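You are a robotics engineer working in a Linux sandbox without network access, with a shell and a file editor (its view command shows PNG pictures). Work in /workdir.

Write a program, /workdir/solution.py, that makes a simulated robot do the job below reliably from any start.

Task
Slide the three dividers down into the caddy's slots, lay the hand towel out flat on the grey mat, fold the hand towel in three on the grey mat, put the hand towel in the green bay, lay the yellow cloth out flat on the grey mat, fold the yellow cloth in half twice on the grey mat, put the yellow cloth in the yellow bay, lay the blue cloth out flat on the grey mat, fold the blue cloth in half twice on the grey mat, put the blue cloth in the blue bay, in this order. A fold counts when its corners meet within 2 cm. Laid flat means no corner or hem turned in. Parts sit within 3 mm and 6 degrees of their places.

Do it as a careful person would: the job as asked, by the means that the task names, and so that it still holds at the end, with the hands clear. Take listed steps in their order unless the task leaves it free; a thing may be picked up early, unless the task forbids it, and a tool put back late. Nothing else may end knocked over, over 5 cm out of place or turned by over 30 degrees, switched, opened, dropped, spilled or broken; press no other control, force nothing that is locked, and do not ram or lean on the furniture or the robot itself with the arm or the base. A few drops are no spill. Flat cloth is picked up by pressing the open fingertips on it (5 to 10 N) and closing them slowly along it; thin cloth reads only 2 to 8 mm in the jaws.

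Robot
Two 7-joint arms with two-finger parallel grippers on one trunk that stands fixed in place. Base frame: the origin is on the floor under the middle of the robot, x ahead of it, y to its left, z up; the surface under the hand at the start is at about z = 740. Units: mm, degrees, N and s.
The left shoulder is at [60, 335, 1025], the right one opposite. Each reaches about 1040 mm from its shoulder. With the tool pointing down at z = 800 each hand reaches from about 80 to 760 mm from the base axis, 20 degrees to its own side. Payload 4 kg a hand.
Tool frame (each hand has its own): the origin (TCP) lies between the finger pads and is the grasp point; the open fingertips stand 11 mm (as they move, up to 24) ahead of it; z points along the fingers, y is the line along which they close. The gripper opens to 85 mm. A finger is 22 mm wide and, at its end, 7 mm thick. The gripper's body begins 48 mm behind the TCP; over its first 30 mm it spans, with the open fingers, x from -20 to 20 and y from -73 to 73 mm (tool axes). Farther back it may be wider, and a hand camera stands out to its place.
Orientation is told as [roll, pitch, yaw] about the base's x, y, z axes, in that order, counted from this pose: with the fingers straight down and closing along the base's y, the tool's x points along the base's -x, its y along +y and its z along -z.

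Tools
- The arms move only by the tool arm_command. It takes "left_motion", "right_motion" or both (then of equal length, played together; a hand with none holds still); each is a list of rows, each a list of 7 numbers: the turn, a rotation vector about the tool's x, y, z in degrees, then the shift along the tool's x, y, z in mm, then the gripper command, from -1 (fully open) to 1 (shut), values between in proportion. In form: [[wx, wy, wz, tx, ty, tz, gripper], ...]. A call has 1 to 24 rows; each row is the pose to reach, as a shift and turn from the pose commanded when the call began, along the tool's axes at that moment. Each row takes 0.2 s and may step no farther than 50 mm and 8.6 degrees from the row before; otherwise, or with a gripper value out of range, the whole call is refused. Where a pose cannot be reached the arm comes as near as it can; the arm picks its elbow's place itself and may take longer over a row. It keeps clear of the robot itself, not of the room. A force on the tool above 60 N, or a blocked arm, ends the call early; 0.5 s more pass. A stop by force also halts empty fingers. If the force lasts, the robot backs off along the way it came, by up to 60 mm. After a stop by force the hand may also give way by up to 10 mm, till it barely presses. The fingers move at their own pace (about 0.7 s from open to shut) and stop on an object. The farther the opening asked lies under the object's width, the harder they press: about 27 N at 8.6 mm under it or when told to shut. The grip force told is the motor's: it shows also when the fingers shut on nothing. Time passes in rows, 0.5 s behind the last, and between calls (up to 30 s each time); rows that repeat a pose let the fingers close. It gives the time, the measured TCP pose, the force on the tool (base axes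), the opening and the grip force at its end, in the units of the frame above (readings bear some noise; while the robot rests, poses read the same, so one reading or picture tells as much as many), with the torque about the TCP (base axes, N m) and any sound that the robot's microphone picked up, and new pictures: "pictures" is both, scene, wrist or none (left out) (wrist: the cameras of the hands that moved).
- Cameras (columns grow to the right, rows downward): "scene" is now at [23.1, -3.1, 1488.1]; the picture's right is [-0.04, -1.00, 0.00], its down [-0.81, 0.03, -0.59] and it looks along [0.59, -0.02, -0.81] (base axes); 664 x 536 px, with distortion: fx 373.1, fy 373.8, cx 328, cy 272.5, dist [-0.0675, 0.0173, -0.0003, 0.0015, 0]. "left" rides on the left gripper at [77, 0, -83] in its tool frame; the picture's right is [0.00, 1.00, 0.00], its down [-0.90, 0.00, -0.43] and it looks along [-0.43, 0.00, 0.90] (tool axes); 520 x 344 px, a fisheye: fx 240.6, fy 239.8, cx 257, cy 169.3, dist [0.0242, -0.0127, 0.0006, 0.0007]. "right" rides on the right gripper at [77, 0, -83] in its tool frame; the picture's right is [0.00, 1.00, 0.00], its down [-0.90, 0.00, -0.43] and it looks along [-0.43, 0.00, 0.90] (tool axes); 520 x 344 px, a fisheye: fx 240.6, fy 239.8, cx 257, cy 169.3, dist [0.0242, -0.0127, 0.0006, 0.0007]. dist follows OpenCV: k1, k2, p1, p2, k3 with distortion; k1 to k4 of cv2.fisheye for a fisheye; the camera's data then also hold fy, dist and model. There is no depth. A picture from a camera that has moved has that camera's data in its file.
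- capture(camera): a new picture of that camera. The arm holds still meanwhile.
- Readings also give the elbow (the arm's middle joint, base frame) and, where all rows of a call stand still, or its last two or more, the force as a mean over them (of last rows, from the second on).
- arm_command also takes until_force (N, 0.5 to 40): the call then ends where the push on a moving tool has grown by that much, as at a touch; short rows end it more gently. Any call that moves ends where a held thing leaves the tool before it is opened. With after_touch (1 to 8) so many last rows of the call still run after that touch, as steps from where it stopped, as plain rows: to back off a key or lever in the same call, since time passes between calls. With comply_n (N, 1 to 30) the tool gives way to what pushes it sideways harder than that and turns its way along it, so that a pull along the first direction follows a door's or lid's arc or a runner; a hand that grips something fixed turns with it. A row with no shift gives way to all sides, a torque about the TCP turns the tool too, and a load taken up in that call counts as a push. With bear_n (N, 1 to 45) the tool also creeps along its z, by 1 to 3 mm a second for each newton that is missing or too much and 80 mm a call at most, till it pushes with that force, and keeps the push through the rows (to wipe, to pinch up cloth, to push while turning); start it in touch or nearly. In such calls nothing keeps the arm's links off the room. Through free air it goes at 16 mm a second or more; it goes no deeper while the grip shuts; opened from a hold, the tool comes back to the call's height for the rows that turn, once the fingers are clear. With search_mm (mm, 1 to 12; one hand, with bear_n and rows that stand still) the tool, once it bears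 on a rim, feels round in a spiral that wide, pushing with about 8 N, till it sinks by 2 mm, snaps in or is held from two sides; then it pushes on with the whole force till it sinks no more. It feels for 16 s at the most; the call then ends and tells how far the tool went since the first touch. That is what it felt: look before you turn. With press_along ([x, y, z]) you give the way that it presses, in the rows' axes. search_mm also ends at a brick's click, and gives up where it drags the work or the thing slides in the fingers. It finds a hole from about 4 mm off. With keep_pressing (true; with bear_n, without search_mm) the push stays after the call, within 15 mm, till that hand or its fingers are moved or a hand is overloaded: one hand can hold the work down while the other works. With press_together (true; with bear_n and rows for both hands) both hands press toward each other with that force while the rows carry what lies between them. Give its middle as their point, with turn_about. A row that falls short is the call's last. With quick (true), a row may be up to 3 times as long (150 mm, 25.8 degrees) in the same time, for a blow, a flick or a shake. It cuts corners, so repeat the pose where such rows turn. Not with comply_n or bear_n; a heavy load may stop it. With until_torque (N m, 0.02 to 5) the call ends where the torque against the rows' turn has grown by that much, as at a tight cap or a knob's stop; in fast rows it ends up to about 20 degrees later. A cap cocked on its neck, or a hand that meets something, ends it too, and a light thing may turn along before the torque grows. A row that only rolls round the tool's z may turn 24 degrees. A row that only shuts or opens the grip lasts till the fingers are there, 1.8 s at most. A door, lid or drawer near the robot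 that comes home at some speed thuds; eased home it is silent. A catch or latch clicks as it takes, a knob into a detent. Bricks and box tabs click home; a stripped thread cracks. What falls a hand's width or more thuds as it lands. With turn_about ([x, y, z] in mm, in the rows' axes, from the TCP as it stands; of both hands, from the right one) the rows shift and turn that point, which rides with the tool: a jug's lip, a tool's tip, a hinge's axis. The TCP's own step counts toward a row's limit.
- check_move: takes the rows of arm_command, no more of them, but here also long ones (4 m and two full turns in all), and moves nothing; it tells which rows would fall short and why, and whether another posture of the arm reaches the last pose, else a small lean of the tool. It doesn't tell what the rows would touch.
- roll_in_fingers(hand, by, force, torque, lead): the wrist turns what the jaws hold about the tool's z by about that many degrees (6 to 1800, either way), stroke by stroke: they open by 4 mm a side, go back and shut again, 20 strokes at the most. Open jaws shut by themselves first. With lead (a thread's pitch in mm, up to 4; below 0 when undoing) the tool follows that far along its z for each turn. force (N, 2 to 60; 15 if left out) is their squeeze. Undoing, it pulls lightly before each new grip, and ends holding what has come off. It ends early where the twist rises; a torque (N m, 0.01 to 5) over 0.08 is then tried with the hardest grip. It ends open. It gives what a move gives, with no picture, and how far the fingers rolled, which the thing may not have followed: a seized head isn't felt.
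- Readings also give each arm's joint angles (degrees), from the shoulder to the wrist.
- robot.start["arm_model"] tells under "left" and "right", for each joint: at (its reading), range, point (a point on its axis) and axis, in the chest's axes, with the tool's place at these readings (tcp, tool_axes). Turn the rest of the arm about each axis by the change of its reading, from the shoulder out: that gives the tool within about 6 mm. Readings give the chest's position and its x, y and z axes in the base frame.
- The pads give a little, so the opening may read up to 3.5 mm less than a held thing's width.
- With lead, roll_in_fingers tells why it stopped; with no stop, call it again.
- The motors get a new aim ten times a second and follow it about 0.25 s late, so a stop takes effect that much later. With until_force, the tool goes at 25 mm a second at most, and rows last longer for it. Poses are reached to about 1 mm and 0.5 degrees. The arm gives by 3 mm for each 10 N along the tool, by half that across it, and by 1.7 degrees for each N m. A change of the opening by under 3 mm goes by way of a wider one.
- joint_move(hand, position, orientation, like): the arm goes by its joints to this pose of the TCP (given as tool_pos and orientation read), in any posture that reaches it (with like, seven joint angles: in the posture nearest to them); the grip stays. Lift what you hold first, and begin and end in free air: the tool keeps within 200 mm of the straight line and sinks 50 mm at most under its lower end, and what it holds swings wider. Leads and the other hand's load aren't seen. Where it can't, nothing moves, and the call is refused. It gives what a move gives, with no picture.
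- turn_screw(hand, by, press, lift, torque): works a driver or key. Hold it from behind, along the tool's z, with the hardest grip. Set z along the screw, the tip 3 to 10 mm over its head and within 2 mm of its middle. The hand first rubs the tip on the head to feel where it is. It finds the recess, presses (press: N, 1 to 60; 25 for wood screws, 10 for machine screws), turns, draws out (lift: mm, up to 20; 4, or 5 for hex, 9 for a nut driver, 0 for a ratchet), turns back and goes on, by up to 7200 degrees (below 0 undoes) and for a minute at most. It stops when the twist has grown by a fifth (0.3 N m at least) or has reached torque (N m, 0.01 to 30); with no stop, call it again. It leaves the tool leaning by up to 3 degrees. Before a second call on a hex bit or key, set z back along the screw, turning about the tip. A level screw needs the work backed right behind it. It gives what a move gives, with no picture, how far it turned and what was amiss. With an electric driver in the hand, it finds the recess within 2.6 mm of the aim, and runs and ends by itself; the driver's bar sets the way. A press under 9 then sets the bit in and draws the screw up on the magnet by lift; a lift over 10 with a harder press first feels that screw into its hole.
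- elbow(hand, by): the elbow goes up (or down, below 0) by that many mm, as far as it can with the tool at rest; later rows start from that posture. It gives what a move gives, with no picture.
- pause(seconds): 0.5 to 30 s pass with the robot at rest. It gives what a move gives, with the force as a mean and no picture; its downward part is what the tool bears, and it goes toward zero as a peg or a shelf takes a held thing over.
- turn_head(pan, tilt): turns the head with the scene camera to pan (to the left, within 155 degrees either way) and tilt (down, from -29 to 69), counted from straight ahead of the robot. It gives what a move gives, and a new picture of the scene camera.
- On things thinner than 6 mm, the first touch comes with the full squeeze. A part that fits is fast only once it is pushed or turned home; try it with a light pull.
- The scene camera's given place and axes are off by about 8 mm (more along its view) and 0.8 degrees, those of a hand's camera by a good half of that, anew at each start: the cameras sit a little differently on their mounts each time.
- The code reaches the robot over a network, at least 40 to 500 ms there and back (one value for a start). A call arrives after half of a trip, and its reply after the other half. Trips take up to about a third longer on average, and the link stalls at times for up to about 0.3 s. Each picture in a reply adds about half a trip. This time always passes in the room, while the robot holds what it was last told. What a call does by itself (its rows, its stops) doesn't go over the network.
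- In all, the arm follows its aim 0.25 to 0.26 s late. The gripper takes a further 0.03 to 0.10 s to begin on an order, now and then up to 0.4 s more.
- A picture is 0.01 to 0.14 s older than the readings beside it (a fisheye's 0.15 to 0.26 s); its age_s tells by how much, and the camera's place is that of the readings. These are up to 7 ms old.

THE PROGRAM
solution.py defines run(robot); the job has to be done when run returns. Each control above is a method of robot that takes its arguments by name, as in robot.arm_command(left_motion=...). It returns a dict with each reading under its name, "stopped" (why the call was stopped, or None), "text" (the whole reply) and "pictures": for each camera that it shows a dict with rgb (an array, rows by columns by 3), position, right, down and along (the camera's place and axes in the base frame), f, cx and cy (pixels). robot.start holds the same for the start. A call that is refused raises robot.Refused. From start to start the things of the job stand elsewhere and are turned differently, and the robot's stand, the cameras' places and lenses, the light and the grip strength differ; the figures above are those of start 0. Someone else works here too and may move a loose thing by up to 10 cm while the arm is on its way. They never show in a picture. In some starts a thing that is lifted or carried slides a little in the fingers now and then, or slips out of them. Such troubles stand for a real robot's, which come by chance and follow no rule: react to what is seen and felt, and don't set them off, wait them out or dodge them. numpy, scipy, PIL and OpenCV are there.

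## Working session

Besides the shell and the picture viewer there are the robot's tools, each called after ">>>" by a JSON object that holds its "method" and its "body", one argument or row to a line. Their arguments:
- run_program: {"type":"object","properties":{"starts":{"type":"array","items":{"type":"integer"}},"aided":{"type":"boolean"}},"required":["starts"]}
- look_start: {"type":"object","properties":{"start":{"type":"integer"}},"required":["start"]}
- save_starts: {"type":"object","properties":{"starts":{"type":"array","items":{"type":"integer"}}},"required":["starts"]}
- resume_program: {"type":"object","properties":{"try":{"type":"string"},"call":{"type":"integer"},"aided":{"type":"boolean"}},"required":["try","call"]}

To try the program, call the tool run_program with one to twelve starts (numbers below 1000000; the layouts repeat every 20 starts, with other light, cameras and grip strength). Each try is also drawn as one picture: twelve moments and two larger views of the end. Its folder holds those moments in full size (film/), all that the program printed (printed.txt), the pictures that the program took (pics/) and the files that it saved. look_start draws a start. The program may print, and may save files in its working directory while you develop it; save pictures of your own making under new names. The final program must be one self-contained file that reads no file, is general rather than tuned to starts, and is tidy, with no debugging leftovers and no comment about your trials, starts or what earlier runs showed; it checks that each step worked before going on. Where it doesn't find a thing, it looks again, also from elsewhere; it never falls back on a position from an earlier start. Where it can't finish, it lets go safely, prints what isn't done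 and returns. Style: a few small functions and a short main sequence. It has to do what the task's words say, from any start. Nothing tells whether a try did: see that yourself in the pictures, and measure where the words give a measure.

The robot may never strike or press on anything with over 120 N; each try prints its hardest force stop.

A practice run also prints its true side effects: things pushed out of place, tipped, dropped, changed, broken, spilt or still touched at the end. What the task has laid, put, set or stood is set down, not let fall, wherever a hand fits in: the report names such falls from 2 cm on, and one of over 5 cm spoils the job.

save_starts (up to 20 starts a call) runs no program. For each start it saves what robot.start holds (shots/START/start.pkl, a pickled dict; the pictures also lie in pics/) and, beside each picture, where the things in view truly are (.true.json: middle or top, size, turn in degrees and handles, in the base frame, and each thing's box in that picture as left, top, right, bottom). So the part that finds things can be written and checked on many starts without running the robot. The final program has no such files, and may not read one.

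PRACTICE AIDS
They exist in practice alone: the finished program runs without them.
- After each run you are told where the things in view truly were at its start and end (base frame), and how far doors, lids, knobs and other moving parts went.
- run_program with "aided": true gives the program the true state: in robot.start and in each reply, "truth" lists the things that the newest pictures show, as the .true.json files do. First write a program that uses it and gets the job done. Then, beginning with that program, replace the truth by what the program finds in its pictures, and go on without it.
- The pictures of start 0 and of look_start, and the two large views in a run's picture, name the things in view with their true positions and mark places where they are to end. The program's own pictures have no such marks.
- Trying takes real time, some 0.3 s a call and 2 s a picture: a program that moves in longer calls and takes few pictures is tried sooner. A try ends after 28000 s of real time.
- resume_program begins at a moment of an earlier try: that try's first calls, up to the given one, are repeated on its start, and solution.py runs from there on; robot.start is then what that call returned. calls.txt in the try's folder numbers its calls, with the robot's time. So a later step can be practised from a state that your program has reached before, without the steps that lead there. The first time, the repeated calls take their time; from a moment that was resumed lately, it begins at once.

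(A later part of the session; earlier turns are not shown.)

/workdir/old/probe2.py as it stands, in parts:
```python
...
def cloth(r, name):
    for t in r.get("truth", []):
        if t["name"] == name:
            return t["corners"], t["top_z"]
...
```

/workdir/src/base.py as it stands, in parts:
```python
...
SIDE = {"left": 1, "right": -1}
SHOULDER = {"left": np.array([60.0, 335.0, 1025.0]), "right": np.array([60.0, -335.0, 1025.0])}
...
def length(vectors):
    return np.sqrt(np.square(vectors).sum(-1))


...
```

```bash
cd /workdir && cat src/cloth.py
```

```text
# ---------------------------------------------------------------- handling cloth

HEM = 50.0                          # so much of the cloth stands up between the fingers in a pinch at its edge
ASIDE = 15.0                        # a pinch's distance from a corner
LOOSE = 22.0                        # and from the left end of a small folded cloth, where its layers lie loose
# A folded cloth's hem in a pinch, the hand's slant there, and how much farther its layers spread as it hangs.
SPINES = {"green": (52, 8.6, 0), "yellow": (31, 4.7, 7), "blue": (31, 4.7, 7)}
WORK = np.array([405.0, 130.0])     # cloth is laid out as near to here as there is room
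# Where the fingers meet, the line that they close along, and their first opening. With a slant, the hand leans
# outward by so much and only the outer finger slides; without one, both do.
Pinch = namedtuple("Pinch", "point outward jaw slant")


def at_edge(point, outward, hem=HEM, slant=4.0):
    """A pinch with one finger on the cloth and one on the mat beside it."""
    return Pinch(point - hem * heading(outward), outward, hem + 8, slant)


def leans_to(aim):
    """The way that an aim leans, as a vector; an aim is a pose of the fingertips."""
    return np.sign(aim[3]) * heading(aim[5] - 90)


def centre(aims):
    return np.mean([aim[:2] for aim in aims.values()], 0)


def fingertips(pose, sign=1):
    """The pose of the fingertips from the TCP's; with sign -1 the other way round."""
    return shifted(pose, *sign * TIP * tool_axes(pose)[:, 2])


def lacks(room, poses, drifts):
    """By how much these hands' poses are out of reach, too near the things in the room and too near each other."""
    covers = [balls(hand, pose, drifts and drifts[hand]) for hand, pose in poses.items()]
    found = [[strain(hand, pose) for hand, pose in poses.items()], room.intrusions(np.vstack([cover[1:9] for cover in covers]))]
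    return np.concatenate(found + ([(overlaps(*covers) + covers[0][:, 3:] / 7 + 3).ravel()] if covers[1:] else [])).clip(0)


def leaned(aims, leans):
    """Poses that have the fingertips at their aims, with so much more roll and pitch."""
    return {hand: fingertips(aims[hand] + [0, 0, 0, *lean, 0], -1) for hand, lean in zip(aims, np.reshape(leans, (-1, 2)))}


def leaning(room, aims, roll_cost=1.5, drifts=None, start=None):
    """The least leans with which the hands can have their fingertips at these aims, and how awkward that is."""
    costs = np.tile([roll_cost / 4, 1 / 4], len(aims))
    if not lacks(room, leaned(aims, 0 * costs), drifts).any():
        return 0 * costs, 0.0
    fit = least_squares(lambda leans: np.concatenate([2 * lacks(room, leaned(aims, leans), drifts), costs * leans]),
                        start if np.any(start) else 3.0 * (costs < 1), x_scale=1.0, ftol=2e-2, max_nfev=16)
    return fit.x, length(fit.fun)


def course(aims, keys, way):
    """Aims for hands that move as one. A key is their middle's x, y and height, their turn, and their lean toward way."""
    keys = np.array(keys, float)
    steps = np.vstack([keys[:1], *[np.linspace(a, b, 2 + int(max(abs(b[3] - a[3]) / 25, length(b[:2] - a[:2]) / 150)))[1:]
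                                   for a, b in zip(keys, keys[1:])]])
    return [{hand: np.array([*placed([x, y, turn], aim[:2] - centre(aims)), aim[2] + height,
                             lean * np.sign(wrap(aim[5] + keys[-1, 3] - way)), 0, aim[5] + turn]) for hand, aim in aims.items()}
            for x, y, height, turn, lean in steps]


def slope(end, way, turn, hang, run, lean):
    """Keys that let hanging cloth come to rest, and then lay it down along way over a run that ends at end."""
    heights = [hang + 30] * 3 + [*np.linspace(hang + 10, 17, 5)]
    return [(*end - (1 - k) * run * heading(way), height, turn, lean * (0.3 + 0.7 * k))
            for k, height in zip((0, 0, 0, 0, 0.25, 0.5, 0.75, 1), heights)]


def site(room, way, depth, breadth):
    """The middle of a free place for a cloth that is so deep along way."""
    return room.free_spot(box((0, 0), way, depth, breadth).max(0) + (15, 70), WORK)


def free_turn(hand, aim, point, yaw):
    """The turn that takes a hand from an aim to this yaw at point, the way round that its wrist allows."""
    goal = np.array([*point, 0, 0, 0, yaw])
    return wrap(yaw - aim[5]) + SIDE[hand] * (wind(hand, goal) - wind(hand, aim) - winding(hand, aim, goal))


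def ease(steps):
    """Turns a hand less wherever its wrist would meet its stop on a course. Tells by how much at the most."""
    most = 0
    for before, aims in zip(steps, steps[1:]):
        for hand, aim in aims.items():
            there = wind(hand, before[hand]) + winding(hand, before[hand], aim)
            excess = there - np.clip(there, 36, 342)
            aim[5] -= SIDE[hand] * excess
            most = max(most, abs(excess))
    return most


def plan(room, pinches, route, orders=None):
    """The best aims for these pinches, and what speaks against them; route gives the course that follows from aims."""
    options = []
    for order, turns in product(orders or permutations(HANDS, len(pinches)), product((90, -90), repeat=len(pinches))):
        aims, cost = {}, 0
        for hand, turn, (point, outward, jaw, slant) in zip(order, turns, pinches):
            aims[hand] = np.array([*point, room.mat, slant * turn / 90, 0, outward + turn])
            under = placed([*point + leans_to(aims[hand]) * jaw / 2, outward], grid((-1, -1), (1, 1), 0.25) * (jaw / 2 + 13, 14))
            cost += 250 * (lookup(np.float32(room.blocked), TABLE, under).mean() + room.in_caddy(under, 5).any())
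            cost += 0.01 * abs(wind(hand, aims[hand]) - wind(hand, room.rig.pose(hand)))
            cost += max((-SIDE[hand] * point[1] - 130) / 4 if len(order) == 1 else length(point - SHOULDER[hand][:2]) - 675, 0)
        crossed = len(aims) == 2 and abs(line_of(aims)[0] - 90) > 122
        if not crossed and all(strain(hand, aim) < 250 and 28 < wind(hand, aim) < 350 for hand, aim in aims.items()):
            steps = [aims, *route(aims)]
            options.append((cost + (ease(steps) / 8) ** 1.5, steps))
    best = np.inf, None
    for cost, steps in sorted(options, key=lambda option: option[0]):
        for step, roll_cost, weight in ((steps[0], 20, 1), (steps[-1], 1.5, 0.3), (steps[-5], 1.5, 0.3)):
            cost += weight * leaning(room, step, roll_cost)[1] if cost < best[0] else 0
        best = min(best, (cost, steps[0]), key=lambda found: found[0])
    return best


def scooping(pose, side, jaw, gap, steepest):
    """Where a hand goes from pose as its fingers shut from jaw to gap: the inner one stays, the outer one keeps to the mat."""
    def tips(pose, gap):
        return pose[:3] + np.array([(0, side * gap / 2, TIP - 4), (0, -side * (gap / 2 + 7), TIP - 4)]) @ tool_axes(pose).T

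    tilted = pose + [0, 0, 0, side * np.clip(abs(pose[3]) * (jaw / max(gap, 1) - 1), 0, max(steepest - abs(pose[3]), 0)), 0, 0]
    inner, outer = tips(pose, jaw) - tips(tilted, gap)
    return shifted(tilted, *inner[:2], outer[2])


def press(room, aims, jaw, force):
    """Presses the fingertips, so far apart, on the cloth."""
    rig, receded = room.rig, 0.0022 * max(jaw ** 2 - 2500, 0)
    poses = leaned(aims, leaning(room, aims, 20)[0])
    poses = {hand: shifted(pose, *leans_to(aims[hand]) * jaw / 2, -receded) for hand, pose in poses.items()}
    room.reach({hand: shifted(pose, dz=65) for hand, pose in poses.items()}, jaw)
    stopped = rig.move({hand: shifted(pose, dz=26) for hand, pose in poses.items()}, 120)
    if stopped or any(rig.force(hand)[2] > 6 for hand in aims):
        raise Trouble("a hand was stopped on its way to the cloth")
    rig.move({hand: shifted(pose, dz=1) for hand, pose in poses.items()}, 25, until_force=5)
    rig.grip(aims, jaw, rows=3, bear_n=force)
    if any(rig.pose(hand)[2] > pose[2] + RIM - 6 for hand, pose in poses.items()):
        raise Trouble("something hard lies under the fingers")


def pinch(room, aims, jaw, force=10, steepest=0):
    """Presses the open fingertips on the cloth, shuts them slowly and lifts a little."""
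    def follow(hand, gap):
        return scooping(rig.pose(hand), np.sign(aims[hand][3]), rig.opening[hand], gap, steepest)

    rig = room.rig
    press(room, aims, jaw, force)
    for _ in range(3):
        rig.opening.update({hand: min(rig.width(hand), jaw) for hand in aims})
        if not rig.grip(aims, 0, max(int(max(rig.opening[hand] for hand in aims) / 4.5), 1), follow, bear_n=force):
            break
    if max(map(rig.width, aims)) > 35:
        raise Trouble("something hard lies between the fingers")
    rig.move({hand: shifted(rig.pose(hand), dz=13) for hand in aims}, 60, rest=1)
    check_hold(rig, aims)


def check_hold(rig, hands):
    if not all(rig.holds(hand) for hand in hands):
        raise Trouble("the cloth is not in the fingers")


def carry(room, steps, speed, **options):
    """Takes the fingertips, with the cloth in them, through a course."""
    rig = room.rig
    rig.settle(*steps[0])
    goals = {hand: [rig.pose(hand)] for hand in steps[0]}
    leans = np.ravel([(0, rig.pose(hand)[4]) for hand in goals])
    ease([{hand: rig.pose(hand) for hand in goals}, *steps])
    for aims in steps:
        drifts = {hand: rig.drifts(hand, *in_steps([rig.unwound(hand, [*goals[hand], pose])], 240))[-1]
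                  for hand, pose in leaned(aims, leans).items()}
        leans = leaning(room, aims, drifts=drifts, start=leans)[0]
        for hand, pose in leaned(aims, leans).items():
            goals[hand].append(pose)
    goals = {hand: poses[1:] for hand, poses in goals.items()}
    if rig.clash(goals) > 8:
        raise Clash("the arms would meet")
    stopped = rig.move(goals, speed, **options)
    check_hold(rig, goals)
    if stopped and "until_force" not in options:
        raise Trouble("a hand was stopped with the cloth")
    return stopped


def lay(room, steps, speed, gape=30, draw=((15, 30), (25, 90)), **options):
    """Carries the cloth through a course and lets go; each hand draws off the way it leans, and the hem falls that way."""
    rig = room.rig
    if carry(room, steps, speed, rest=1, **options):
        raise Trouble("a hand was stopped with the cloth")
    rig.grip(steps[-1], gape, rows=1)
    room.let_go = centre(steps[-1])
    rig.move({hand: [shifted(rig.pose(hand), *ahead * leans_to(aim), up) for ahead, up in draw]
              for hand, aim in steps[-1].items()}, 150)


def shift(room, pinches, route, speed, force=10, **release):
    """Pinches the cloth, carries it along a route and lets go."""
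    cost, aims = plan(room, pinches, route)
    if cost > 30:
        raise Trouble("the cloth lies awkwardly")
    pinch(room, aims, pinches[0].jaw, force)
    lay(room, route(aims), speed, **release)


# ---------------------------------------------------------------- spreading

def detour(room, start, end):
    """A point that leads from start to end round the caddy, as far as that is worth the way."""
    def cost(via):
        line = np.vstack([np.linspace(start, via, 30), np.linspace(via, end, 30)])
        over = (np.abs(local(room.caddy, line)) < CADDY_HALF + 45).all(1).mean()
        return (length(via - start) + length(end - via)) * (1 + 3 * over)

    corners = box(room.caddy[:2], room.caddy[2], *2 * CADDY_HALF + 120)
    return min([(start + end) / 2, *corners[corners[:, 0] > 300]], key=cost)


def drawing_out(room, colour, aims):
    """The course on which one hand lets the cloth hang and draws it out along the mat, which brings a corner out."""
    (hand, aim), = aims.items()
    hang = length(SIZES[colour]) - HEM
    run = min(hang + 45, 370 if hand == "left" else 325)
    end = room.free_spot((100, run / 2 + 10), WORK) + (0, run / 2)
    turn, via = free_turn(hand, aim, end, 180 * (aim[3] <= 0)), detour(room, aim[:2], end - (0, run))
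    return course(aims, [(*aim[:2], hang / 2, 0, 0), (*aim[:2], hang + 45, 0, 0), (*via, hang + 45, turn / 2, 0),
                         *slope(end, 90, turn, hang, run, 30)], 90)


def spread_by_one(room, colour, aims):
    steps, depth = drawing_out(room, colour, aims), length(SIZES[colour])
    lay(room, steps, 220)
    return box(centre(steps[-1]) + (0, HEM - depth / 2), 90, depth, 180)


def line_of(aims):
    """The way from the right hand to the left one, and their distance."""
    apart = (aims["left"] - aims["right"])[:2]
    return 90 + wrap(bearing(apart) - 90), length(apart)


def abreast(aims, span):
    """Two hands' aims, but so far apart and with the fingers closing across the line through them."""
    line = line_of(aims)[0]
    return {hand: np.array([*centre(aims) + SIDE[hand] * span / 2 * heading(line), *aim[2:5], aim[5] + wrap(line - aim[5], 180)])
            for hand, aim in aims.items()}


def laying_out(room, colour, aims, first, ahead=False):
    """The course from a first key on which two hands lay the cloth out; and where it then lies.

    Thin cloth is laid with its pinched hems pointing back, for only then do they fall outward.
    """
    (long, short), (line, span) = SIZES[colour], line_of(aims)
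    depth = short if span > 255 else long if abs(span + 2 * ASIDE - short) < 16 else length(SIZES[colour]) - 20
    reverse = long == short and sum(map(leans_to, aims.values())) @ heading(line - 90) > 0.5
    goal, way, run = (90, 0, 225) if span > 255 or ahead else (180, -90, 275) if reverse else (0, -90, 345)
    depth, breadth = depth if way else min(depth, 270), max(span + 2 * ASIDE, short)
    middle = site(room, way, depth, breadth)
    keys = slope(middle + (depth / 2 - HEM) * heading(way), way, goal - line, depth - HEM, run, 45)
    return course(aims, [first, *keys], way), box(middle, way, depth, breadth)


def spread_by_two(room, colour, aims):
    """Lets the cloth hang from two pinches, draws it taut between them and lays it out along the mat."""
    (line, span), hang = line_of(aims), length(SIZES[colour]) - HEM
    middle, spot, turn = centre(aims), room.free_spot((120, 150), WORK + (0, 90)), np.clip(line, 45, 135) - line
    keys = [(*middle + (spot - middle) * far, high * hang, turned * turn, 0)
            for far, high, turned in ((0.05, 0.25, 0.55), (0.15, 0.55, 1), (0.5, 1, 1), (1, 1, 1))]
    carry(room, course(abreast(aims, max(span - 12, 125)), keys, 0), 220)
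    carry(room, course(abreast(aims, hang), keys[-1:], 0), 25, until_force=2)
    span = line_of({hand: fingertips(room.rig.pose(hand)) for hand in HANDS})[1] - 7
    try:
        steps, rim = laying_out(room, colour, abreast(aims, span), keys[-1])
        lay(room, steps, 190)
    except Clash:
        steps, rim = laying_out(room, colour, abreast(aims, span), keys[-1], ahead=True)
        lay(room, steps, 190)
    return rim


def edge_holds(colour, outline):
    """For a nearly flat cloth: the ends of each edge, worth more if it is whole."""
    figure = outline.figure(90)
    for a, b in zip(figure, np.roll(figure, -1, 0)):
        blunt, short = max(outline.lack(a), outline.lack(b)), np.abs(length(b - a) - SIZES[colour]).min()
        worth = 30 * np.exp(-np.clip(blunt, 3, 12) / 6 - min(short, 30) / 12)
        yield worth, [at_edge(point, bearing(b - a) - 90) for point in (a + 19 * unit(b - a), b - 19 * unit(b - a))]


def corner_holds(colour, outline):
    """Pairs of corners, and corners with a stretch of edge, each with how likely lifting them is to spread the cloth."""
    corners, (long, short), aside = outline.corners()[:6], SIZES[colour], int(ASIDE) + 1
    for a, b in combinations(corners, 2):
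        span, line = length(a.tip - b.tip), bearing(a.tip - b.tip)
        ends = [min(c.at - aside, c.at + aside, key=lambda at: abs(heading(outline.edge(at)[1] - line)[0])) for c in (a, b)]
        straight = outline.bow(a.at, a.at + int(wrap(b.at - a.at, len(outline.rim)))) < 16
        edge = 8 if straight and abs(span - short) < 14 else 5 if straight and abs(span - long) < 14 else 0.3 if span > long + 14 else 1
        if span > 130:
            yield (a.score + 0.08) * (b.score + 0.08) * edge, [at_edge(*outline.edge(at)) for at in ends]
    for corner, k in product(corners[:3], (1, -1)):
        runs = [run for run in range(150, 240, 15) if outline.bow(corner.at, corner.at + k * run) < 11]
        if runs:
            yield 0.6 * corner.score ** 1.5 * runs[-1] / 200, [at_edge(*outline.edge(corner.at + k * r)) for r in (aside, runs[-1] - 14)]


def holds(colour, outline):
    """Ways to take hold of a cloth that is to be spread, as their worth and their pinches."""
    for corner, k in product(outline.corners()[:3], (16, -16)):
        yield 0.05 * (corner.score + 0.08), [at_edge(*outline.edge(corner.at + k))]
    nearly_flat = outline.area > 0.86 * SIZES[colour].prod() and outline.misfit() < 30
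    yield from (edge_holds if nearly_flat else corner_holds)(colour, outline)


def spread(room, colour, outline):
    """Lifts the cloth by the most promising one or two places and lays it out again. Tells where it lies.

    The side that was held last is best left to hang out, the more so the longer the cloth has stayed as it was.
    """
    def route(aims):
        if len(aims) == 1:
            return drawing_out(room, colour, aims)
        return laying_out(room, colour, abreast(aims, line_of(aims)[1]), (*centre(aims), 200, 0, 0))[0]

    def favour(pinches):
        again = unit(np.mean([hold.point for hold in pinches], 0) - outline.middle) @ unit(room.let_go - outline.middle)
        weight = room.stalls + (share > 0.74) * (3 if colour == "green" else 1.3)
        return room.chance.lognormal(-weight * max(again, -0.4), 0.4 + 0.5 * room.setbacks + 0.2 * room.stalls)

    share = outline.area / SIZES[colour].prod()
    room.stalls, room.share = min(room.stalls + 1, 6) * (abs(share - room.share) < 0.05 and share < 0.94), share
    options = [(worth * favour(pinches), pinches) for worth, pinches in holds(colour, outline)]
    best, choice = 0, None
    for worth, pinches in sorted(options, key=lambda option: -option[0]):
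        if worth > best:
            cost, aims = plan(room, pinches, route)
            if cost < 25 and worth * np.exp(-cost / 12) > best:
                best, choice = worth * np.exp(-cost / 12), (aims, pinches[0].jaw)
    if choice is None:
        return fetch(room, colour, outline)
    pinch(room, *choice)
    return (spread_by_two if len(choice[0]) == 2 else spread_by_one)(room, colour, choice[0])


def fetch(room, colour, outline):
    """Draws out a cloth that has no edge free, by a place that is well clear of the caddy's walls."""
    spots, depths = outline.grid[outline.mask][::37], outline.depth[outline.mask][::37]
    clearances = length(spots[:, None] - room.walls()).min(1)
    reaches = np.min([length(spots - SHOULDER[hand][:2]) for hand in HANDS], 0)
    worths = depths.clip(0, 25) + 3 * clearances.clip(0, 55) - (reaches - 700).clip(0)
    spot = spots[room.chance.normal(worths, 1 + 3 * room.setbacks).argmax()]
    plans = [plan(room, [Pinch(spot, way, 48, 0)], lambda aims: drawing_out(room, colour, aims)) for way in range(0, 180, 45)]
    aims = min(plans, key=lambda found: found[0])[1]
    if aims is None or length(spot - room.walls()).min() < 40:
        raise Trouble(f"the {colour} cloth is out of reach")
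    pinch(room, aims, 48, 7)
    return spread_by_one(room, colour, aims)


def smooth_corner(room, colour, outline):
    """Holds the cloth down with one finger, and strokes its bluntest corner outward with the other."""
    rig, corner = room.rig, max(outline.figure(90), key=outline.lack)
    way, inside, jaw = unit(corner - outline.middle), 1.5 * outline.lack(corner) + 12, 12
    cost, aims = plan(room, [Pinch(corner - inside * way, bearing(way), jaw, -2.7)], lambda aims: [aims] * 5)
    if cost > 30:
        raise Trouble("the cloth lies awkwardly")
    press(room, aims, jaw, 6)
    rig.grip(aims, min(jaw + inside + 10, 75), 11, lambda hand, gap: shifted(rig.pose(hand), *way * (gap - jaw) / 2), bear_n=6)
    return outline.rim


def put_down(room, colour):
    """Ends a move that went wrong: cloth that is still aloft is laid down by one hand."""
    rig = room.rig
    aloft = [hand for hand in HANDS if rig.holds(hand) and rig.pose(hand)[2] > room.mat + 80][:1]
    shut = [hand for hand in HANDS if rig.opening[hand] < 20 and hand not in aloft]
    if shut:
        rig.grip(shut, 45, rows=1)
    for hand in aloft:
        room.reach({hand: rig.pose(hand)})
        spread_by_one(room, colour, {hand: np.array([*fingertips(rig.pose(hand))[:2], room.mat, 0, 0, rig.pose(hand)[5]])})


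# ---------------------------------------------------------------- folding and stowing

def near_ends(left, right):
    """The places for two pinches on a line across a cloth."""
    way = unit(left - right)
    return left - (LOOSE if length(left - right) < 150 else ASIDE) * way, right + ASIDE * way


def crease(outline, way, share, jaw=48):
    """Pinches on a line across way, this share of the way from the rear edge; the cloth's depth and breadth."""
    rear_left, rear_right, front_right, front_left = outline.figure(way)
    left, right = rear_left + share * (front_left - rear_left), rear_right + share * (front_right - rear_right)
    pinches = [Pinch(point, bearing(left - right) - 90, jaw, 0) for point in near_ends(left, right)]
    return pinches, length(front_left + front_right - rear_left - rear_right) / 2, length(left - right)


def fold_in_half(room, colour, outline, way=-83, jaw=48, force=10):
    """Lifts the cloth by its middle line and lays both halves down together, with the fold toward way."""
    pinches, depth, breadth = crease(outline, way, 0.5, jaw)
    hang, middle = (depth - jaw) / 2, site(room, way, depth / 2, breadth)
    keys = slope(middle + (depth / 4 - jaw / 2) * heading(way), way, wrap(way - pinches[0].outward), hang, hang + 35, 30)
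    shift(room, pinches, lambda aims: course(aims, [(*centre(aims), k * hang, 0, 0) for k in (0.6, 1.2)] + keys, way), 115, force=force)
    return box(middle, way, depth / 2, breadth)


def fold_in_three(room, colour, outline, draw=((30, 0), (40, 80))):
    """Lifts the towel by the line at a third, lays its long part out and turns the rest back onto that."""
    pinches, depth, breadth = crease(outline, 90, 0.322)
    middle, turn, hang = site(room, 90, depth / 3, breadth) + (0, 30), wrap(90 - pinches[0].outward), depth * 0.678 - 22
    x, tail = middle - (0, depth / 6)
    path = [*[(-40, hang + 25, 0)] * 3, (-40, hang + 8, 0), (70, 138, 0), (185, 60, 0), (150, 88, 5), (118, 100, 10),
            (73, 76, 24), (38, 48, 35), (15, 26, 40)]
    keys = [(x, tail + ahead, height, turn, lean) for ahead, height, lean in path]
    shift(room, pinches, lambda aims: course(aims, [(*centre(aims), k * hang, 0, 0) for k in (0.5, 0.8)] + keys, -90), 120, draw=draw)
    return box(middle, 90, depth / 3, breadth)


def fold_again(room, colour, outline):
    return fold_in_half(room, colour, outline, 7, 66, 16)


def unfold(room, colour, outline):
    """Lifts a badly folded cloth by the open edge of its top layer, and lays it out."""
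    def route(aims):
        return laying_out(room, colour, aims, (*centre(aims), 120, 0, 0), ahead=twice)[0]

    twice = outline.sides().max() < 180
    shift(room, crease(outline, 7 if twice else -83, 0.36, 54)[0], route, 190)
    return box(room.let_go - 90 * heading(0 if twice else -90), 0, 290, 290)


def turn_to_bay(room, colour):
    """The way that the fold round all a cloth's layers faces on the mat, and the way that it is to face in the bay."""
    return (90, 180 + wrap(room.caddy[2], 180)) if colour == "green" else (7, wrap(room.caddy[2], 90))


def stow(room, colour, outline):
    """Takes the folded cloth by the fold that runs round all its layers, the towel at both ends, and lays it down in its bay."""
    def route(aims):
        back, turn = centre(aims) - 25 * heading(outward), wrap(way - outward)
        keys = [(*bay + (11 - depth / 2 + ahead) * heading(way), height, turn, 28) for ahead, height in path]
        return course(aims, [(*back, 0.7 * hang, 0, 10), (*back, depth + 35, 0, 10), *keys], way)

    view_bay(room, colour)
    bay, (spine, way), (hem, slant, spare) = placed(room.caddy, BAYS[colour][0]), turn_to_bay(room, colour), SPINES[colour]
    rear_left, rear_right, front_right, front_left = outline.figure(spine)
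    outward, depth = bearing(front_left - front_right) - 90, length(front_left + front_right - rear_left - rear_right) / 2
    hem += spare * room.setbacks
    hang = depth - hem
    path = [(3 * spare, depth + 35)] * 3 + [(-spare, FLOOR + 8 + hang + spare)]
    path += [(k * hang, FLOOR + 18 + (hang - 10) * (1 - k ** 1.3)) for k in (0.3, 0.55, 0.8, 1)]
    ends = near_ends(front_left, front_right) if colour == "green" else [outline.nearest((front_left + front_right) / 2)]
    cost, aims = plan(room, [at_edge(end, outward, hem, slant) for end in ends], route, [HANDS[::-1]])
    if cost > 30:
        raise Trouble("the cloth lies awkwardly")
    pinch(room, aims, hem + 8, steepest=21)
    if min(map(room.rig.thickness, aims)) < 5.8:
        raise Trouble("not all layers are in the fingers")
    steps = route(aims)
    carry(room, steps[:-5], 130)
    lay(room, steps[-5:], 25, 34, until_force=10)
```

```bash
cd /workdir && cat src/main.py
```

```text
# ---------------------------------------------------------------- the job

PATIENCE = 3600.0                   # no new step is begun after so many seconds
NAMES = {"green": "the hand towel", "yellow": "the yellow cloth", "blue": "the blue cloth"}
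# A shape that a cloth goes through: its sides along y and x, by how much they may fall short and be over,
# how far its outline may stray from straight sides, and the step that leads on from it.
Stage = namedtuple("Stage", "sides short over misfit step")


def stages(colour):
    if colour == "green":
        return [Stage(SIZES[colour], 11, 12, 8, fold_in_three), Stage((108, 256), 15, 15, 12, stow)]
    return [Stage(SIZES[colour], 11, 12, 8, fold_in_half), Stage((122, 245), 12, 8, 14, fold_again),
            Stage((121, 120), 12, 11, 10, stow)]


def has_shape(outline, stage, slack=0.0, way=90):
    """Whether a cloth has a stage's sides and straight edges, and no layer of a folded one lags far behind."""
    excess = outline.sides(way) - np.tile(stage.sides, 2)
    even = min(stage.sides) > 200 or outline.seams() < 0.027 + slack / 1000 and outline.lag() < 20 + slack
    return (even and outline.misfit() < stage.misfit + slack
            and -stage.short - slack / 3 < excess.min() and excess.max() < stage.over + slack / 3)


def is_stowed(room, colour, slack):
    """Whether a cloth lies within its bay, and is still folded."""
    outline, (spine, way) = trace_in_bay(room, colour), turn_to_bay(room, colour)
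    return outline and has_shape(outline, stages(colour)[-1], slack, 90 + way - spine)


def next_step(colour, outline, due, tried, slack):
    """The step that a cloth's shape calls for, and the stage that is due after it. No step is tried for ever."""
    shapes = stages(colour)
    for k in (due, due - 1):
        if 0 <= k < len(shapes) and has_shape(outline, shapes[k], slack * (k == 0)) and tried.count(shapes[k].step) < 3:
            return shapes[k].step, k + 1
    if fold_in_half in tried and tried.count(unfold) < 3 and any(has_shape(outline, shape, 40) for shape in shapes[1:]):
        return unfold, 1
    blunt = max(map(outline.lack, outline.figure(90)))
    if has_shape(outline, shapes[0], 8.5) and blunt > max(outline.misfit() - 1, 6) and smooth_corner not in tried:
        return smooth_corner, 0
    return spread, 0


def put_away(room, colour):
    """Lays a cloth out, folds it and stows it; whenever it doesn't have the shape that is due, it is laid out anew."""
    due, rim, tried, near_misses = 0, None, [], 0
    room.blocked[:] = False
    while room.rig.last["clock"] < PATIENCE:
        try:
            put_down(room, colour)
            if colour not in room.empty:
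                room.empty[colour] = view_bay(room, colour), room.caddy
            elif tried[-1:] in ([], [stow]) and is_stowed(room, colour, 14 if not tried else 7 if colour == "green" else 2):
                return
            outline = find_cloth(room, colour, rim)
            step, due = next_step(colour, outline, due, tried, np.clip((near_misses - 3) / 2, 0, 10))
            near_misses = max(near_misses, 8) if due else near_misses + (outline.area > 0.93 * SIZES[colour].prod())
            tried = [step] if step is spread else tried + [step]
            rim, room.setbacks = step(room, colour, outline), 0
        except Trouble as trouble:
            rim, room.setbacks = None, min(room.setbacks + 1, 4)
            print("Trying again:", trouble)
    raise Trouble("it has taken too long")


def let_go(room):
    """Sets down whatever is still held, and takes the hands clear."""
    holders = [hand for hand in HANDS if room.rig.holds(hand)]
    with suppress(Trouble):
        if holders[1:]:
            room.rig.grip(holders[1:], 45)
            room.park(*holders[1:])
        if holders:
            lay_bar(room, holders[0], room.free_spot((125, 70), HANDY))
        room.park(*HANDS)


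def run(robot):
    room = Room(Rig(robot))
    jobs = [(f"fitting divider {number}", fit_divider, slot) for number, slot in enumerate(SLOTS, 1)]
    jobs += [(f"folding and stowing {name}", put_away, colour) for colour, name in NAMES.items()]
    jobs += [(f"the last check of {NAMES[colour]}", put_away, colour) for colour in ("green", "yellow")]
    try:
        room.survey()
        while jobs:
            name, job, thing = jobs[0]
            job(room, thing)
            print("Done:", name)
            jobs.pop(0)
    except (Trouble, robot.Refused) as trouble:
        print(f"Stopped, as {trouble}. Not done:", "; ".join(job[0] for job in jobs))
    finally:
        let_go(room)
```

```bash
cd /workdir && python3 - <<'E'
p='src/cloth.py'; s=open(p).read()
s=s.replace("cost += max((-SIDE[hand] * point[1] - 130) / 4 if len(order) == 1 else length(point - SHOULDER[hand][:2]) - 675, 0)",
"cost += max((-SIDE[hand] * point[1] - 130) / 4 if len(order) == 1 else -SIDE[hand] * point[1] - 285, 0)")
open(p,'w').write(s)
E
./build.sh e12.py; ls runs/023_start605/ | head -30; cat /tmp/d12.py; python3 tools/dry.py /tmp/d12.py 2>&1 | grep -v "DRY limit" | tail -30; cat src/base.py src/rig.py
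```

```text
2018 ../solution.py
calls.txt
film
film.png
log.txt
o
pics
printed.txt
solution.py
spy.txt
state_survey.pkl
v
exec(open('/tmp/d6.py').read().split('for dx,turn')[0])
room.caddy=np.array([442,-165,0],float); room.map_mat(View(scene[1])); room.blocked[(TABLE[...,0]<600)&(TABLE[...,0]>255)&(TABLE[...,1]>-60)&(TABLE[...,1]<500)]=False; room.blocked|=room.in_caddy(TABLE,3)
trial('U half',unfold,room,'blue',seen(box((405,190),7,245,122)))
trial('U quarter',unfold,room,'blue',seen(box((405,175),3,126,126)))
for _ in range(2):
    trial('F2',fold_again,room,'blue',seen(box((405,190),7,245,122)))
    trial('stow',stow,room,'blue',seen(box((405,175),7,122,122)))
trial('fetch towel',fetch,room,'green',shape(box((531,-220),0,110,150)))
trial('fetch yellow',fetch,room,'yellow',shape(box((366,-255),0,120,120)))
room.let_go=np.array([405,110.])
for k in range(4): trial('towel tuck',spread,room,'green',seen(box((405,220),1,244,292+4*k))); room.let_go=np.array([405,110.])
for k in range(4): trial('thin tuck',spread,room,'blue',seen(box((405,175),1,240,200+2*k))); room.let_go=np.array([405,110.])
     end   [('r', [396.0, 352.0, 779.0, -1.0, 23.0, -180.0], -78)]
fetch towel (array([315., -22.]), array([495., 402.])) overlap -51 robot s 24 cpu 0.4
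     pinch [('r', [330.0, -259.0, 0.0, 135.0], -62)]
     end   [('r', [396.0, 352.0, 779.0, -0.0, 23.0, -180.0], -81)]
fetch yellow (array([315.,  56.]), array([495., 402.])) overlap -48 robot s 24 cpu 0.4
     pinch [('l', [475.0, 349.0, 0.0, -87.0], -77), ('r', [479.0, 155.0, 0.0, -87.0], 38)]
     end   [('l', [502.0, 127.0, 778.0, -29.0, 0.0, -180.0], -51), ('r', [308.0, 127.0, 778.0, -29.0, -0.0, -180.0], -40)]
towel tuck (array([282.,  88.]), array([528., 492.])) overlap -11 robot s 31 cpu 1.4
     pinch [('l', [475.0, 351.0, 0.0, -87.0], -76), ('r', [479.0, 158.0, 0.0, -89.0], 37)]
     end   [('l', [501.0, 127.0, 778.0, -29.0, 3.0, -180.0], -52), ('r', [307.0, 126.0, 778.0, -29.0, 3.0, -180.0], -38)]
towel tuck (array([282.,  88.]), array([528., 492.])) overlap -9 robot s 29 cpu 1.2
     pinch [('r', [481.0, 90.0, 0.0, -89.0], 40), ('l', [475.0, 352.0, 0.0, -89.0], -72)]
     end   [('r', [491.0, 100.0, 776.0, -36.0, 14.0, -90.0], 59), ('l', [494.0, 366.0, 774.0, -45.0, 0.0, -90.0], -77)]
towel tuck (array([282.,  89.]), array([528., 381.])) overlap -73 robot s 25 cpu 0.6
     pinch [('r', [481.0, 88.0, 0.0, -89.0], 41), ('l', [475.0, 354.0, 0.0, -89.0], -68)]
     end   [('r', [494.0, 107.0, 774.0, -45.0, 0.0, -90.0], 45), ('l', [494.0, 373.0, 774.0, -45.0, 0.0, -90.0], -74)]
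towel tuck (array([282.,  92.]), array([528., 388.])) overlap -76 robot s 25 cpu 0.7
     pinch [('l', [508.0, 229.0, 1.0, -177.0], -6), ('r', [303.0, 224.0, 3.0, 3.0], 103)]
     end   [('l', [508.0, 126.0, 778.0, -29.0, -0.0, -180.0], -41), ('r', [302.0, 126.0, 778.0, 30.0, 0.0, 0.0], 117)]
thin tuck (array([282.,  87.]), array([528., 332.])) overlap -3 robot s 32 cpu 0.8
     pinch [('l', [508.0, 230.0, 1.0, -177.0], 5), ('r', [303.0, 225.0, 3.0, 3.0], 104)]
   clash 3 step 23 of 24 f4 f2 [ 507.  126.  778.  -29.    4. -180.] [300. 126. 778.  30.  -5.   0.] drift [array([-61., -77., -18.]), array([ 62., -45.,  -6.])] drift0 [54, 62]
     end   [('l', [507.0, 126.0, 778.0, -29.0, 4.0, -180.0], -36), ('r', [300.0, 126.0, 778.0, 30.0, -5.0, 0.0], 119)]
thin tuck (array([282.,  87.]), array([528., 332.])) overlap 4 robot s 33 cpu 0.8
     pinch [('l', [508.0, 231.0, 1.0, -177.0], 7), ('r', [303.0, 226.0, 3.0, 3.0], 104)]
     end   [('l', [508.0, 127.0, 778.0, -28.0, -0.0, -180.0], -31), ('r', [301.0, 126.0, 778.0, 30.0, -2.0, 0.0], 119)]
thin tuck (array([282.,  87.]), array([528., 332.])) overlap -3 robot s 35 cpu 0.9
     pinch [('l', [508.0, 232.0, 1.0, -177.0], 6), ('r', [303.0, 227.0, 3.0, 3.0], 104)]
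     end   [('l', [508.0, 126.0, 778.0, -29.0, -1.0, -180.0], -31), ('r', [301.0, 126.0, 778.0, 30.0, -2.0, 0.0], 119)]
thin tuck (array([282.,  87.]), array([528., 332.])) overlap -3 robot s 35 cpu 0.7
"""Slides three dividers into the caddy, then spreads, folds and stows the hand towel and two cloths.

Lengths are in mm and angles in degrees. A hand's pose is [x, y, z, roll, pitch, yaw], as the robot reads it;
a thing's pose on the table is [x, y, yaw].
"""
from collections import namedtuple
from contextlib import suppress
from itertools import combinations, permutations, product

import cv2
import numpy as np
from scipy import ndimage
from scipy.optimize import least_squares, minimize
from scipy.spatial.transform import Rotation

HANDS = ("left", "right")
SIDE = {"left": 1, "right": -1}
SHOULDER = {"left": np.array([60.0, 335.0, 1025.0]), "right": np.array([60.0, -335.0, 1025.0])}
PARK = {"left": np.array([330.0, 560.0, 1020.0, 0, 0, 130.0]), "right": np.array([380.0, -400.0, 1020.0, 0, 0, -110.0])}
STANDBY = np.array([370.0, -215.0, 965.0, 0, 0, -30.0])        # where the right hand waits while the left one works
UPPER_ARM, FOREARM, WRIST = 421.0, 314.0, 310.0
ARM_SPAN = 718.0                    # the farthest that a wrist is sent from its shoulder
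TIP = 23.0                          # the nearly shut fingertips stand this far ahead of the TCP
OPEN = 85.0
GRIPPER = np.array([(0, 0, 0, 22), (0, 45, -55, 28), (0, -45, -55, 28), (77, 0, -85, 35), (0, 0, -110, 48), (-42, 0, -122, 28),
                    (55, 0, -170, 42), (0, 0, -175, 52), (0, 0, -240, 58)], float)       # balls in the tool's frame
# Balls along the arm: the shares that wrist, elbow and shoulder have in their middles, and their radii.
LIMBS = np.array([(1 - k / 6, k / 6, 0, radius) for k, radius in enumerate((62, 59, 58, 58, 60, 68, 80))]
                 + [(0, k / 4, 1 - k / 4, 70 + 2.5 * k) for k in range(4)])


class Trouble(Exception):
    """A step did not work out."""


class Clash(Trouble):
    """A move was not made, as the arms would meet on it."""


# ---------------------------------------------------------------- geometry

def heading(degrees):
    return np.array([np.cos(np.radians(degrees)), np.sin(np.radians(degrees))])


def bearing(vector):
    return np.degrees(np.arctan2(vector[1], vector[0]))


def wrap(degrees, period=360):
    return (degrees + period / 2) % period - period / 2


def length(vectors):
    return np.sqrt(np.square(vectors).sum(-1))


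def unit(vector):
    return vector / (length(vector) + 1e-9)


def placed(pose, points):
    """Plane points, given in the frame of a thing at pose, in the base frame."""
    c, s = heading(pose[2])
    return np.asarray(points, float) @ np.array([[c, s], [-s, c]]) + pose[:2]


def local(pose, points):
    """The inverse of placed."""
    return placed([0, 0, -pose[2]], np.asarray(points, float)[..., :2] - pose[:2])


def box(middle, way, depth, breadth):
    """The corners of a rectangle that is so deep along way."""
    return placed([*middle, way], np.array([(1, 1), (-1, 1), (-1, -1), (1, -1)]) * (depth / 2, breadth / 2))


def at_height(points, z):
    points = np.asarray(points, float)[..., :2]
    return np.concatenate([points, np.broadcast_to(z, points.shape[:-1])[..., None]], -1)


def grid(low, high, cell):
    return np.stack(np.meshgrid(*[np.arange(a, b + cell / 2, cell) for a, b in zip(low, high)], indexing="ij"), -1)


def tool_axes(pose):
    (cr, cp, cy), (sr, sp, sy) = heading(pose[3:]).tolist()
    return np.array([[-cy * cp, cy * sp * sr - sy * cr, -cy * sp * cr - sy * sr],
                     [-sy * cp, sy * sp * sr + cy * cr, -sy * sp * cr + cy * sr],
                     [sp, cp * sr, -cp * cr]])


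def shifted(pose, dx=0.0, dy=0.0, dz=0.0):
    return np.asarray(pose, float) + [dx, dy, dz, 0, 0, 0]


def wind(hand, pose):
    """How far the wrist is wound, 0 to 360: at either end its last joint meets a stop."""
    return (SIDE[hand] * (pose[5] - bearing(pose[:2] - SHOULDER[hand][:2])) + 10) % 360


def winding(hand, before, after):
    """By how much the short turn from one pose to another winds the wrist."""
    swing = wrap(bearing(after[:2] - SHOULDER[hand][:2]) - bearing(before[:2] - SHOULDER[hand][:2]))
    return SIDE[hand] * (wrap(after[5] - before[5]) - swing)


def limbs(hand, pose):
    """Where the wrist and the elbow are, with the elbow up."""
    wrist = pose[:3] - WRIST * tool_axes(pose)[:, 2]
    arm = wrist - SHOULDER[hand]
    span = length(arm)
    cosine = (span ** 2 + UPPER_ARM ** 2 - FOREARM ** 2) / (2 * span * UPPER_ARM)
    slope = np.arcsin(arm[2] / span) + np.arccos(min(cosine, 1))
    return wrist, SHOULDER[hand] + UPPER_ARM * np.array([*np.cos(slope) * unit(arm[:2]), np.sin(slope)])


def strain(hand, pose):
    """0 for a pose that the arm reaches with ease and its elbow up, else about how many mm or degrees are lacking."""
    wrist, elbow = limbs(hand, pose)
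    span, bend = length(wrist - SHOULDER[hand]), np.degrees(np.arccos(unit(pose[:3] - wrist) @ unit(wrist - elbow)))
    ahead = (elbow - SHOULDER[hand])[:2] @ unit((wrist - SHOULDER[hand])[:2])
    at_chest = min(215 - wrist[0], 120 - SIDE[hand] * wrist[1])
    lacking = span - ARM_SPAN, 275 - span, abs(wind(hand, pose) - 189) - 156, bend - 108, (30 - ahead) / 5, at_chest
    return sum(max(lack, 0) for lack in lacking)


def balls(hand, pose, drift=None):
    """Balls, as rows of middle and radius, that cover a gripper and its arm; larger ones if the elbow's drift isn't known."""
    wrist, elbow = limbs(hand, pose)
    elbow, spare = (elbow, 24) if drift is None else (elbow + drift, 0)
    cover = np.concatenate([GRIPPER, LIMBS[:, :3] @ np.array([(*wrist, 0), (*elbow, spare), (*SHOULDER[hand], 0)])])
    cover[:len(GRIPPER), :3] = pose[:3] + GRIPPER[:, :3] @ tool_axes(pose).T
    cover[len(GRIPPER):, 3] += LIMBS[:, 3]
    return cover


def other(hand):
    return HANDS[hand == "left"]


def overlaps(left, right):
    """How deep each ball of one arm lies in each ball of the other."""
    left, right = left[..., :, None, :], right[..., None, :, :]
    return left[..., 3] + right[..., 3] - length(left[..., :3] - right[..., :3])


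# ---------------------------------------------------------------- the robot

class Arm:
    """An arm's joints, for foreseeing where its elbow goes."""

    def __init__(self, model, chest):
        self.zero, self.axes, self.tool = np.array(model["at"]), np.array(model["axis"]), np.array(model["tool_axes"]).T
        self.stops = np.transpose(model["range"])
        self.links = np.diff([*model["point"], model["tcp"]], axis=0, prepend=[np.negative(chest)])

    def elbows(self, angles, poses):
        """The elbow's places as the tool goes through these poses with the least turning of the joints."""
        found = []
        for pose in np.repeat(poses, 2, axis=0):
            frames = [np.eye(3)]
            for turn in Rotation.from_rotvec(self.axes * (angles - self.zero)[:, None], degrees=True).as_matrix():
                frames.append(frames[-1] @ turn)
            points = np.einsum("nij,nj->ni", frames, self.links).cumsum(0)
            axes = np.einsum("nij,nj->ni", frames[:-1], self.axes)
            rates = np.vstack([np.cross(axes, points[-1] - points[:-1]).T / 300, axes.T])
            error = [*(pose[:3] - points[-1]) / 300, *Rotation.from_matrix(tool_axes(pose) @ (frames[-1] @ self.tool).T).as_rotvec()]
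            change = np.degrees(rates.T @ np.linalg.solve(rates @ rates.T + 2e-3 * np.eye(6), error))
            angles = np.clip(angles + change.clip(-12, 12), *self.stops)
            found.append(points[3])
        return found[1::2]


def in_steps(paths, speed):
    """Paths of equally many poses, cut into steps that take one row each."""
    steps = [np.diff(path, axis=0) for path in paths]
    counts = np.max([np.maximum(length(s[:, :3]) / (0.2 * speed), length(s[:, 3:]) / 7.0) for s in steps], axis=0)
    marks = np.concatenate([[0], *[i + np.arange(1, n + 1) / n for i, n in enumerate(np.ceil(counts - 0.02).clip(1))]])
    return [np.column_stack([np.interp(marks, range(len(path)), column) for column in path.T]) for path in paths]


def schedule(costs):
    """The cheapest way from the first corner of a table to the last, going on by a row, a column or both; and its cost."""
    best = {(0, 0): (0.0, [(0, 0)])}
    for i, j in list(np.ndindex(costs.shape))[1:]:
        cost, way = min((best[at] for at in ((i - 1, j - 1), (i - 1, j), (i, j - 1)) if at in best), key=lambda b: b[0])
        best[i, j] = cost + costs[i, j], way + [(i, j)]
    return best[costs.shape[0] - 1, costs.shape[1] - 1]


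class Rig:
    """The robot, driven by poses in the base frame."""

    def __init__(self, robot):
        self.robot, self.last = robot, robot.start
        self.opening = dict.fromkeys(HANDS, OPEN)
        self.mounts = {camera: np.zeros(6) for camera in (*HANDS, "scene")}
        self.arms = {hand: Arm(robot.start["arm_model"][hand], robot.start["chest position"]) for hand in HANDS}
        self.seats = {}
        for hand in HANDS:
            picture, pose = robot.start["pictures"][hand], self.pose(hand)
            self.seats[hand] = np.array([picture["position"] - pose[:3], *[picture[k] for k in AXES]]) @ tool_axes(pose)

    def pose(self, hand):
        return np.array([*self.last[hand + "_tool_pos"], *self.last[hand + "_orientation"]], float)

    def width(self, hand):
        return self.last[hand + "_width"]

    def thickness(self, hand):
        """How thick the cloth in the fingers would be without their squeeze."""
        return self.width(hand) + 0.06 * self.last[hand + "_grasp_force"]

    def holds(self, hand):
        return self.opening[hand] == 0 and self.width(hand) > 0.7

    def twisted(self, hand):
        """Whether the shoulder has turned over into the posture that leaves its joints little room."""
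        first, _, third = np.abs(self.last[hand + "_joint angles"][:3])
        return first > 112 or third > 120

    def drift(self, hand):
        """How far the elbow is from its highest place."""
        return self.last[hand + "_elbow"] - limbs(hand, self.pose(hand))[1]

    def force(self, hand):
        return np.array(self.last.get(hand + "_mean force", self.last[hand + "_contact_force"]), float)

    def unwound(self, hand, poses):
        """The hand's pose and then these, with yaws that lead the wrist round the way that is free."""
        path = np.vstack([self.pose(hand), poses])
        winds = np.array([wind(hand, pose) for pose in path])
        guess = 185 - self.last[hand + "_joint angles"][6]
        winds[0] = guess + wrap(winds[0] - guess)
        for i in range(1, len(path)):
            short = wrap(path[i, 5] - path[i - 1, 5])
            near = winds[i - 1] + SIDE[hand] * short
            winds[i] = near + wrap(winds[i] - near) if abs(short) < 20 else winds[i]
            path[i, 5] = path[i - 1, 5] + short + SIDE[hand] * 360 * round((winds[i] - near) / 360)
        return path

    def move(self, goals, speed=220.0, opening=None, rest=0, **options):
        """Takes the hands together through their poses (one or a list each). Tells why it stopped early, or None."""
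        paths = dict(zip(goals, in_steps([self.unwound(hand, poses) for hand, poses in goals.items()], speed)))
        count = len(paths[next(iter(goals))]) - 1
        order = np.arange(1, count + rest + 1).clip(0, count)
        self.opening.update({hand: opening for hand in goals if opening is not None})
        for part in np.array_split(order, -(-len(order) // 24)):
            if self.command({hand: self.rows(hand, path[part]) for hand, path in paths.items()}, **options):
                break
        return self.last["stopped"]

    def drifts(self, hand, path):
        """How far the elbow will be from its highest place at each pose of a path."""
        elbows = self.arms[hand].elbows(np.array(self.last[hand + "_joint angles"]), path)
        return [elbow - limbs(hand, pose)[1] for pose, elbow in zip(path, elbows)]

    def sweep(self, hand, path):
        """The arm's balls at each pose of a path."""
        return np.array([balls(hand, *step) for step in zip(path, self.drifts(hand, path))])

    def clash(self, goals):
        """How far the arms would run into each other on a move through these poses."""
        paths = dict(zip(goals, in_steps([self.unwound(hand, poses) for hand, poses in goals.items()], 240)))
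        depth = overlaps(*[self.sweep(hand, paths.get(hand, [self.pose(hand)])) for hand in HANDS]).max((1, 2))
        return depth.max() - max(depth[0] - 5, 0)

    def route(self, goals):
        """Poses, row by row, that take both hands to their goals past each other; and how near that brings the arms."""
        options = {hand: [] for hand in HANDS}
        for hand, goal in goals.items():
            ends = self.pose(hand), goal
            asides = [shifted(end, *unit(PARK[hand][:2] - end[:2]) * min(length(PARK[hand][:2] - end[:2]), 160), 30) for end in ends]
            for poses in ([goal], [asides[0], goal], [asides[1], goal], [*asides, goal]):
                path, = in_steps([self.unwound(hand, poses)], 240)
                options[hand].append((path, self.sweep(hand, path)))
        plans = []
        for (left, left_balls), (right, right_balls) in product(*options.values()):
            depth = overlaps(left_balls[:, None], right_balls[None]).max((2, 3))
            cost, way = schedule(1 + ((depth + 25).clip(0) / 12) ** 2)
            i, j = np.transpose(way)
            plans.append((cost, {"left": left[i[1:]], "right": right[j[1:]]}, depth[i, j].max() - max(depth[0, 0], 0)))
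            if depth[i, j].max() < -25:
                break
        return min(plans, key=lambda plan: plan[0])[1:]

    def swing(self, hand, pose):
        """Takes a hand through free air to a pose, into the posture with the elbow up, which plain moves drift away from."""
        like = [-SIDE[hand] * bearing(pose[:2] - SHOULDER[hand][:2]) - 10, 35, -12, 85, 5, 60, 185 - wind(hand, pose)]
        try:
            self.last = self.robot.joint_move(hand=hand, position=pose[:3].tolist(), orientation=wrap(pose[3:]).tolist(),
                                              like=list(map(float, like)))
        except self.robot.Refused:
            self.move({hand: pose})

    def rows(self, hand, poses):
        """Rows for arm_command; if the arm lags far behind the first pose, the gap is closed bit by bit."""
        now = self.pose(hand)
        axes, rows = tool_axes(now), []
        for pose in np.asarray(poses):
            turn = Rotation.from_matrix(axes.T @ tool_axes(pose)).as_rotvec(degrees=True)
            row = np.concatenate([turn, (pose[:3] - now[:3]) @ axes])
            before = rows[-1] if rows else np.zeros(6)
            step = row - before
            rows.append(before + step / max(1.0, length(step[:3]) / 8.4, length(step[3:]) / 49.0))
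        return [[*map(float, row), grip_command(self.opening[hand])] for row in rows]

    def command(self, rows, **options):
        try:
            self.last = self.robot.arm_command(**{hand + "_motion": r for hand, r in rows.items()}, **options)
        except self.robot.Refused as refusal:
            raise Trouble(f"a move was refused: {refusal}") from None
        return self.last["stopped"]

    def grip(self, hands, opening, rows=2, follow=None, **options):
        """Moves the fingers to an opening over so many rows; follow may give a hand's pose for each opening on the way."""
        motions = {}
        for hand in hands:
            gaps = np.linspace(self.opening[hand], opening, rows + 1)[[*range(1, rows + 1), -1]]
            moves = self.rows(hand, [follow(hand, gap) for gap in gaps]) if follow else [[0.0] * 7] * len(gaps)
            motions[hand] = [[*move[:6], grip_command(gap)] for move, gap in zip(moves, gaps)]
            self.opening[hand] = opening
        return self.command(motions, **options)

    def settle(self, *hands):
        """Brings an elbow that has drifted aside back up."""
        for hand in hands:
            if length(self.drift(hand)) > 70:
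                with suppress(self.robot.Refused):
                    self.last = self.robot.elbow(hand=hand, by=float(np.clip(5 - self.drift(hand)[2], 5, 200)))

    def picture(self, camera):
        """A new picture; a hand's camera is placed by the hand's own reading, so that seeing and moving agree."""
        picture = dict(self.robot.capture(camera=camera)["pictures"][camera])
        if camera in HANDS:
            pose = self.pose(camera)
            seat = self.seats[camera] @ tool_axes(pose).T
            picture.update(zip(AXES, seat[1:]), position=pose[:3] + seat[0])
        return picture

    def look(self, camera):
        return View(self.picture(camera), self.mounts[camera])

    def head_views(self):
        """Views of the head's camera: straight ahead, to both sides, and ahead again."""
        for turn in (None, (25, 50), (-25, 50), (0, 54)):
            if turn or abs(self.last["head pan, tilt"][0]) > 12:
                pan, tilt = turn or (0, 54)
                self.last = self.robot.turn_head(pan=pan, tilt=tilt)
            yield self.look("scene")

    def viewpoint(self, hand, eye, yaw, pitch=0.0):
        """The hand's pose that has its camera at eye."""
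        pose = np.array([0, 0, 0, 0, pitch, yaw], float)
        pose[:3] = eye - tool_axes(pose) @ self.seats[hand][0]
        return pose

    def overlook(self, hand, point, height, yaw, pitch=0.0, aim=16.0):
        """The hand's pose that has its camera so high over a point, which it sees aim degrees off the fingers' line."""
        back = height * np.tan(np.radians(aim - pitch)) * heading(yaw)
        return self.viewpoint(hand, point + np.array([*-back, height]), yaw, pitch)

    def travel(self, goals, clear, **options):
        """Moves the hands by way of the height clear, or higher."""
        routes = {}
        for hand, goal in goals.items():
            now = self.pose(hand)
            routes[hand] = [shifted(now, dz=max(clear - now[2], 0)), shifted(goal, dz=max(clear - goal[2], 0)), goal]
        return self.move(routes, **options)


def grip_command(opening):
    return float(np.clip(1 - 2 * opening / OPEN, -1, 1))
```

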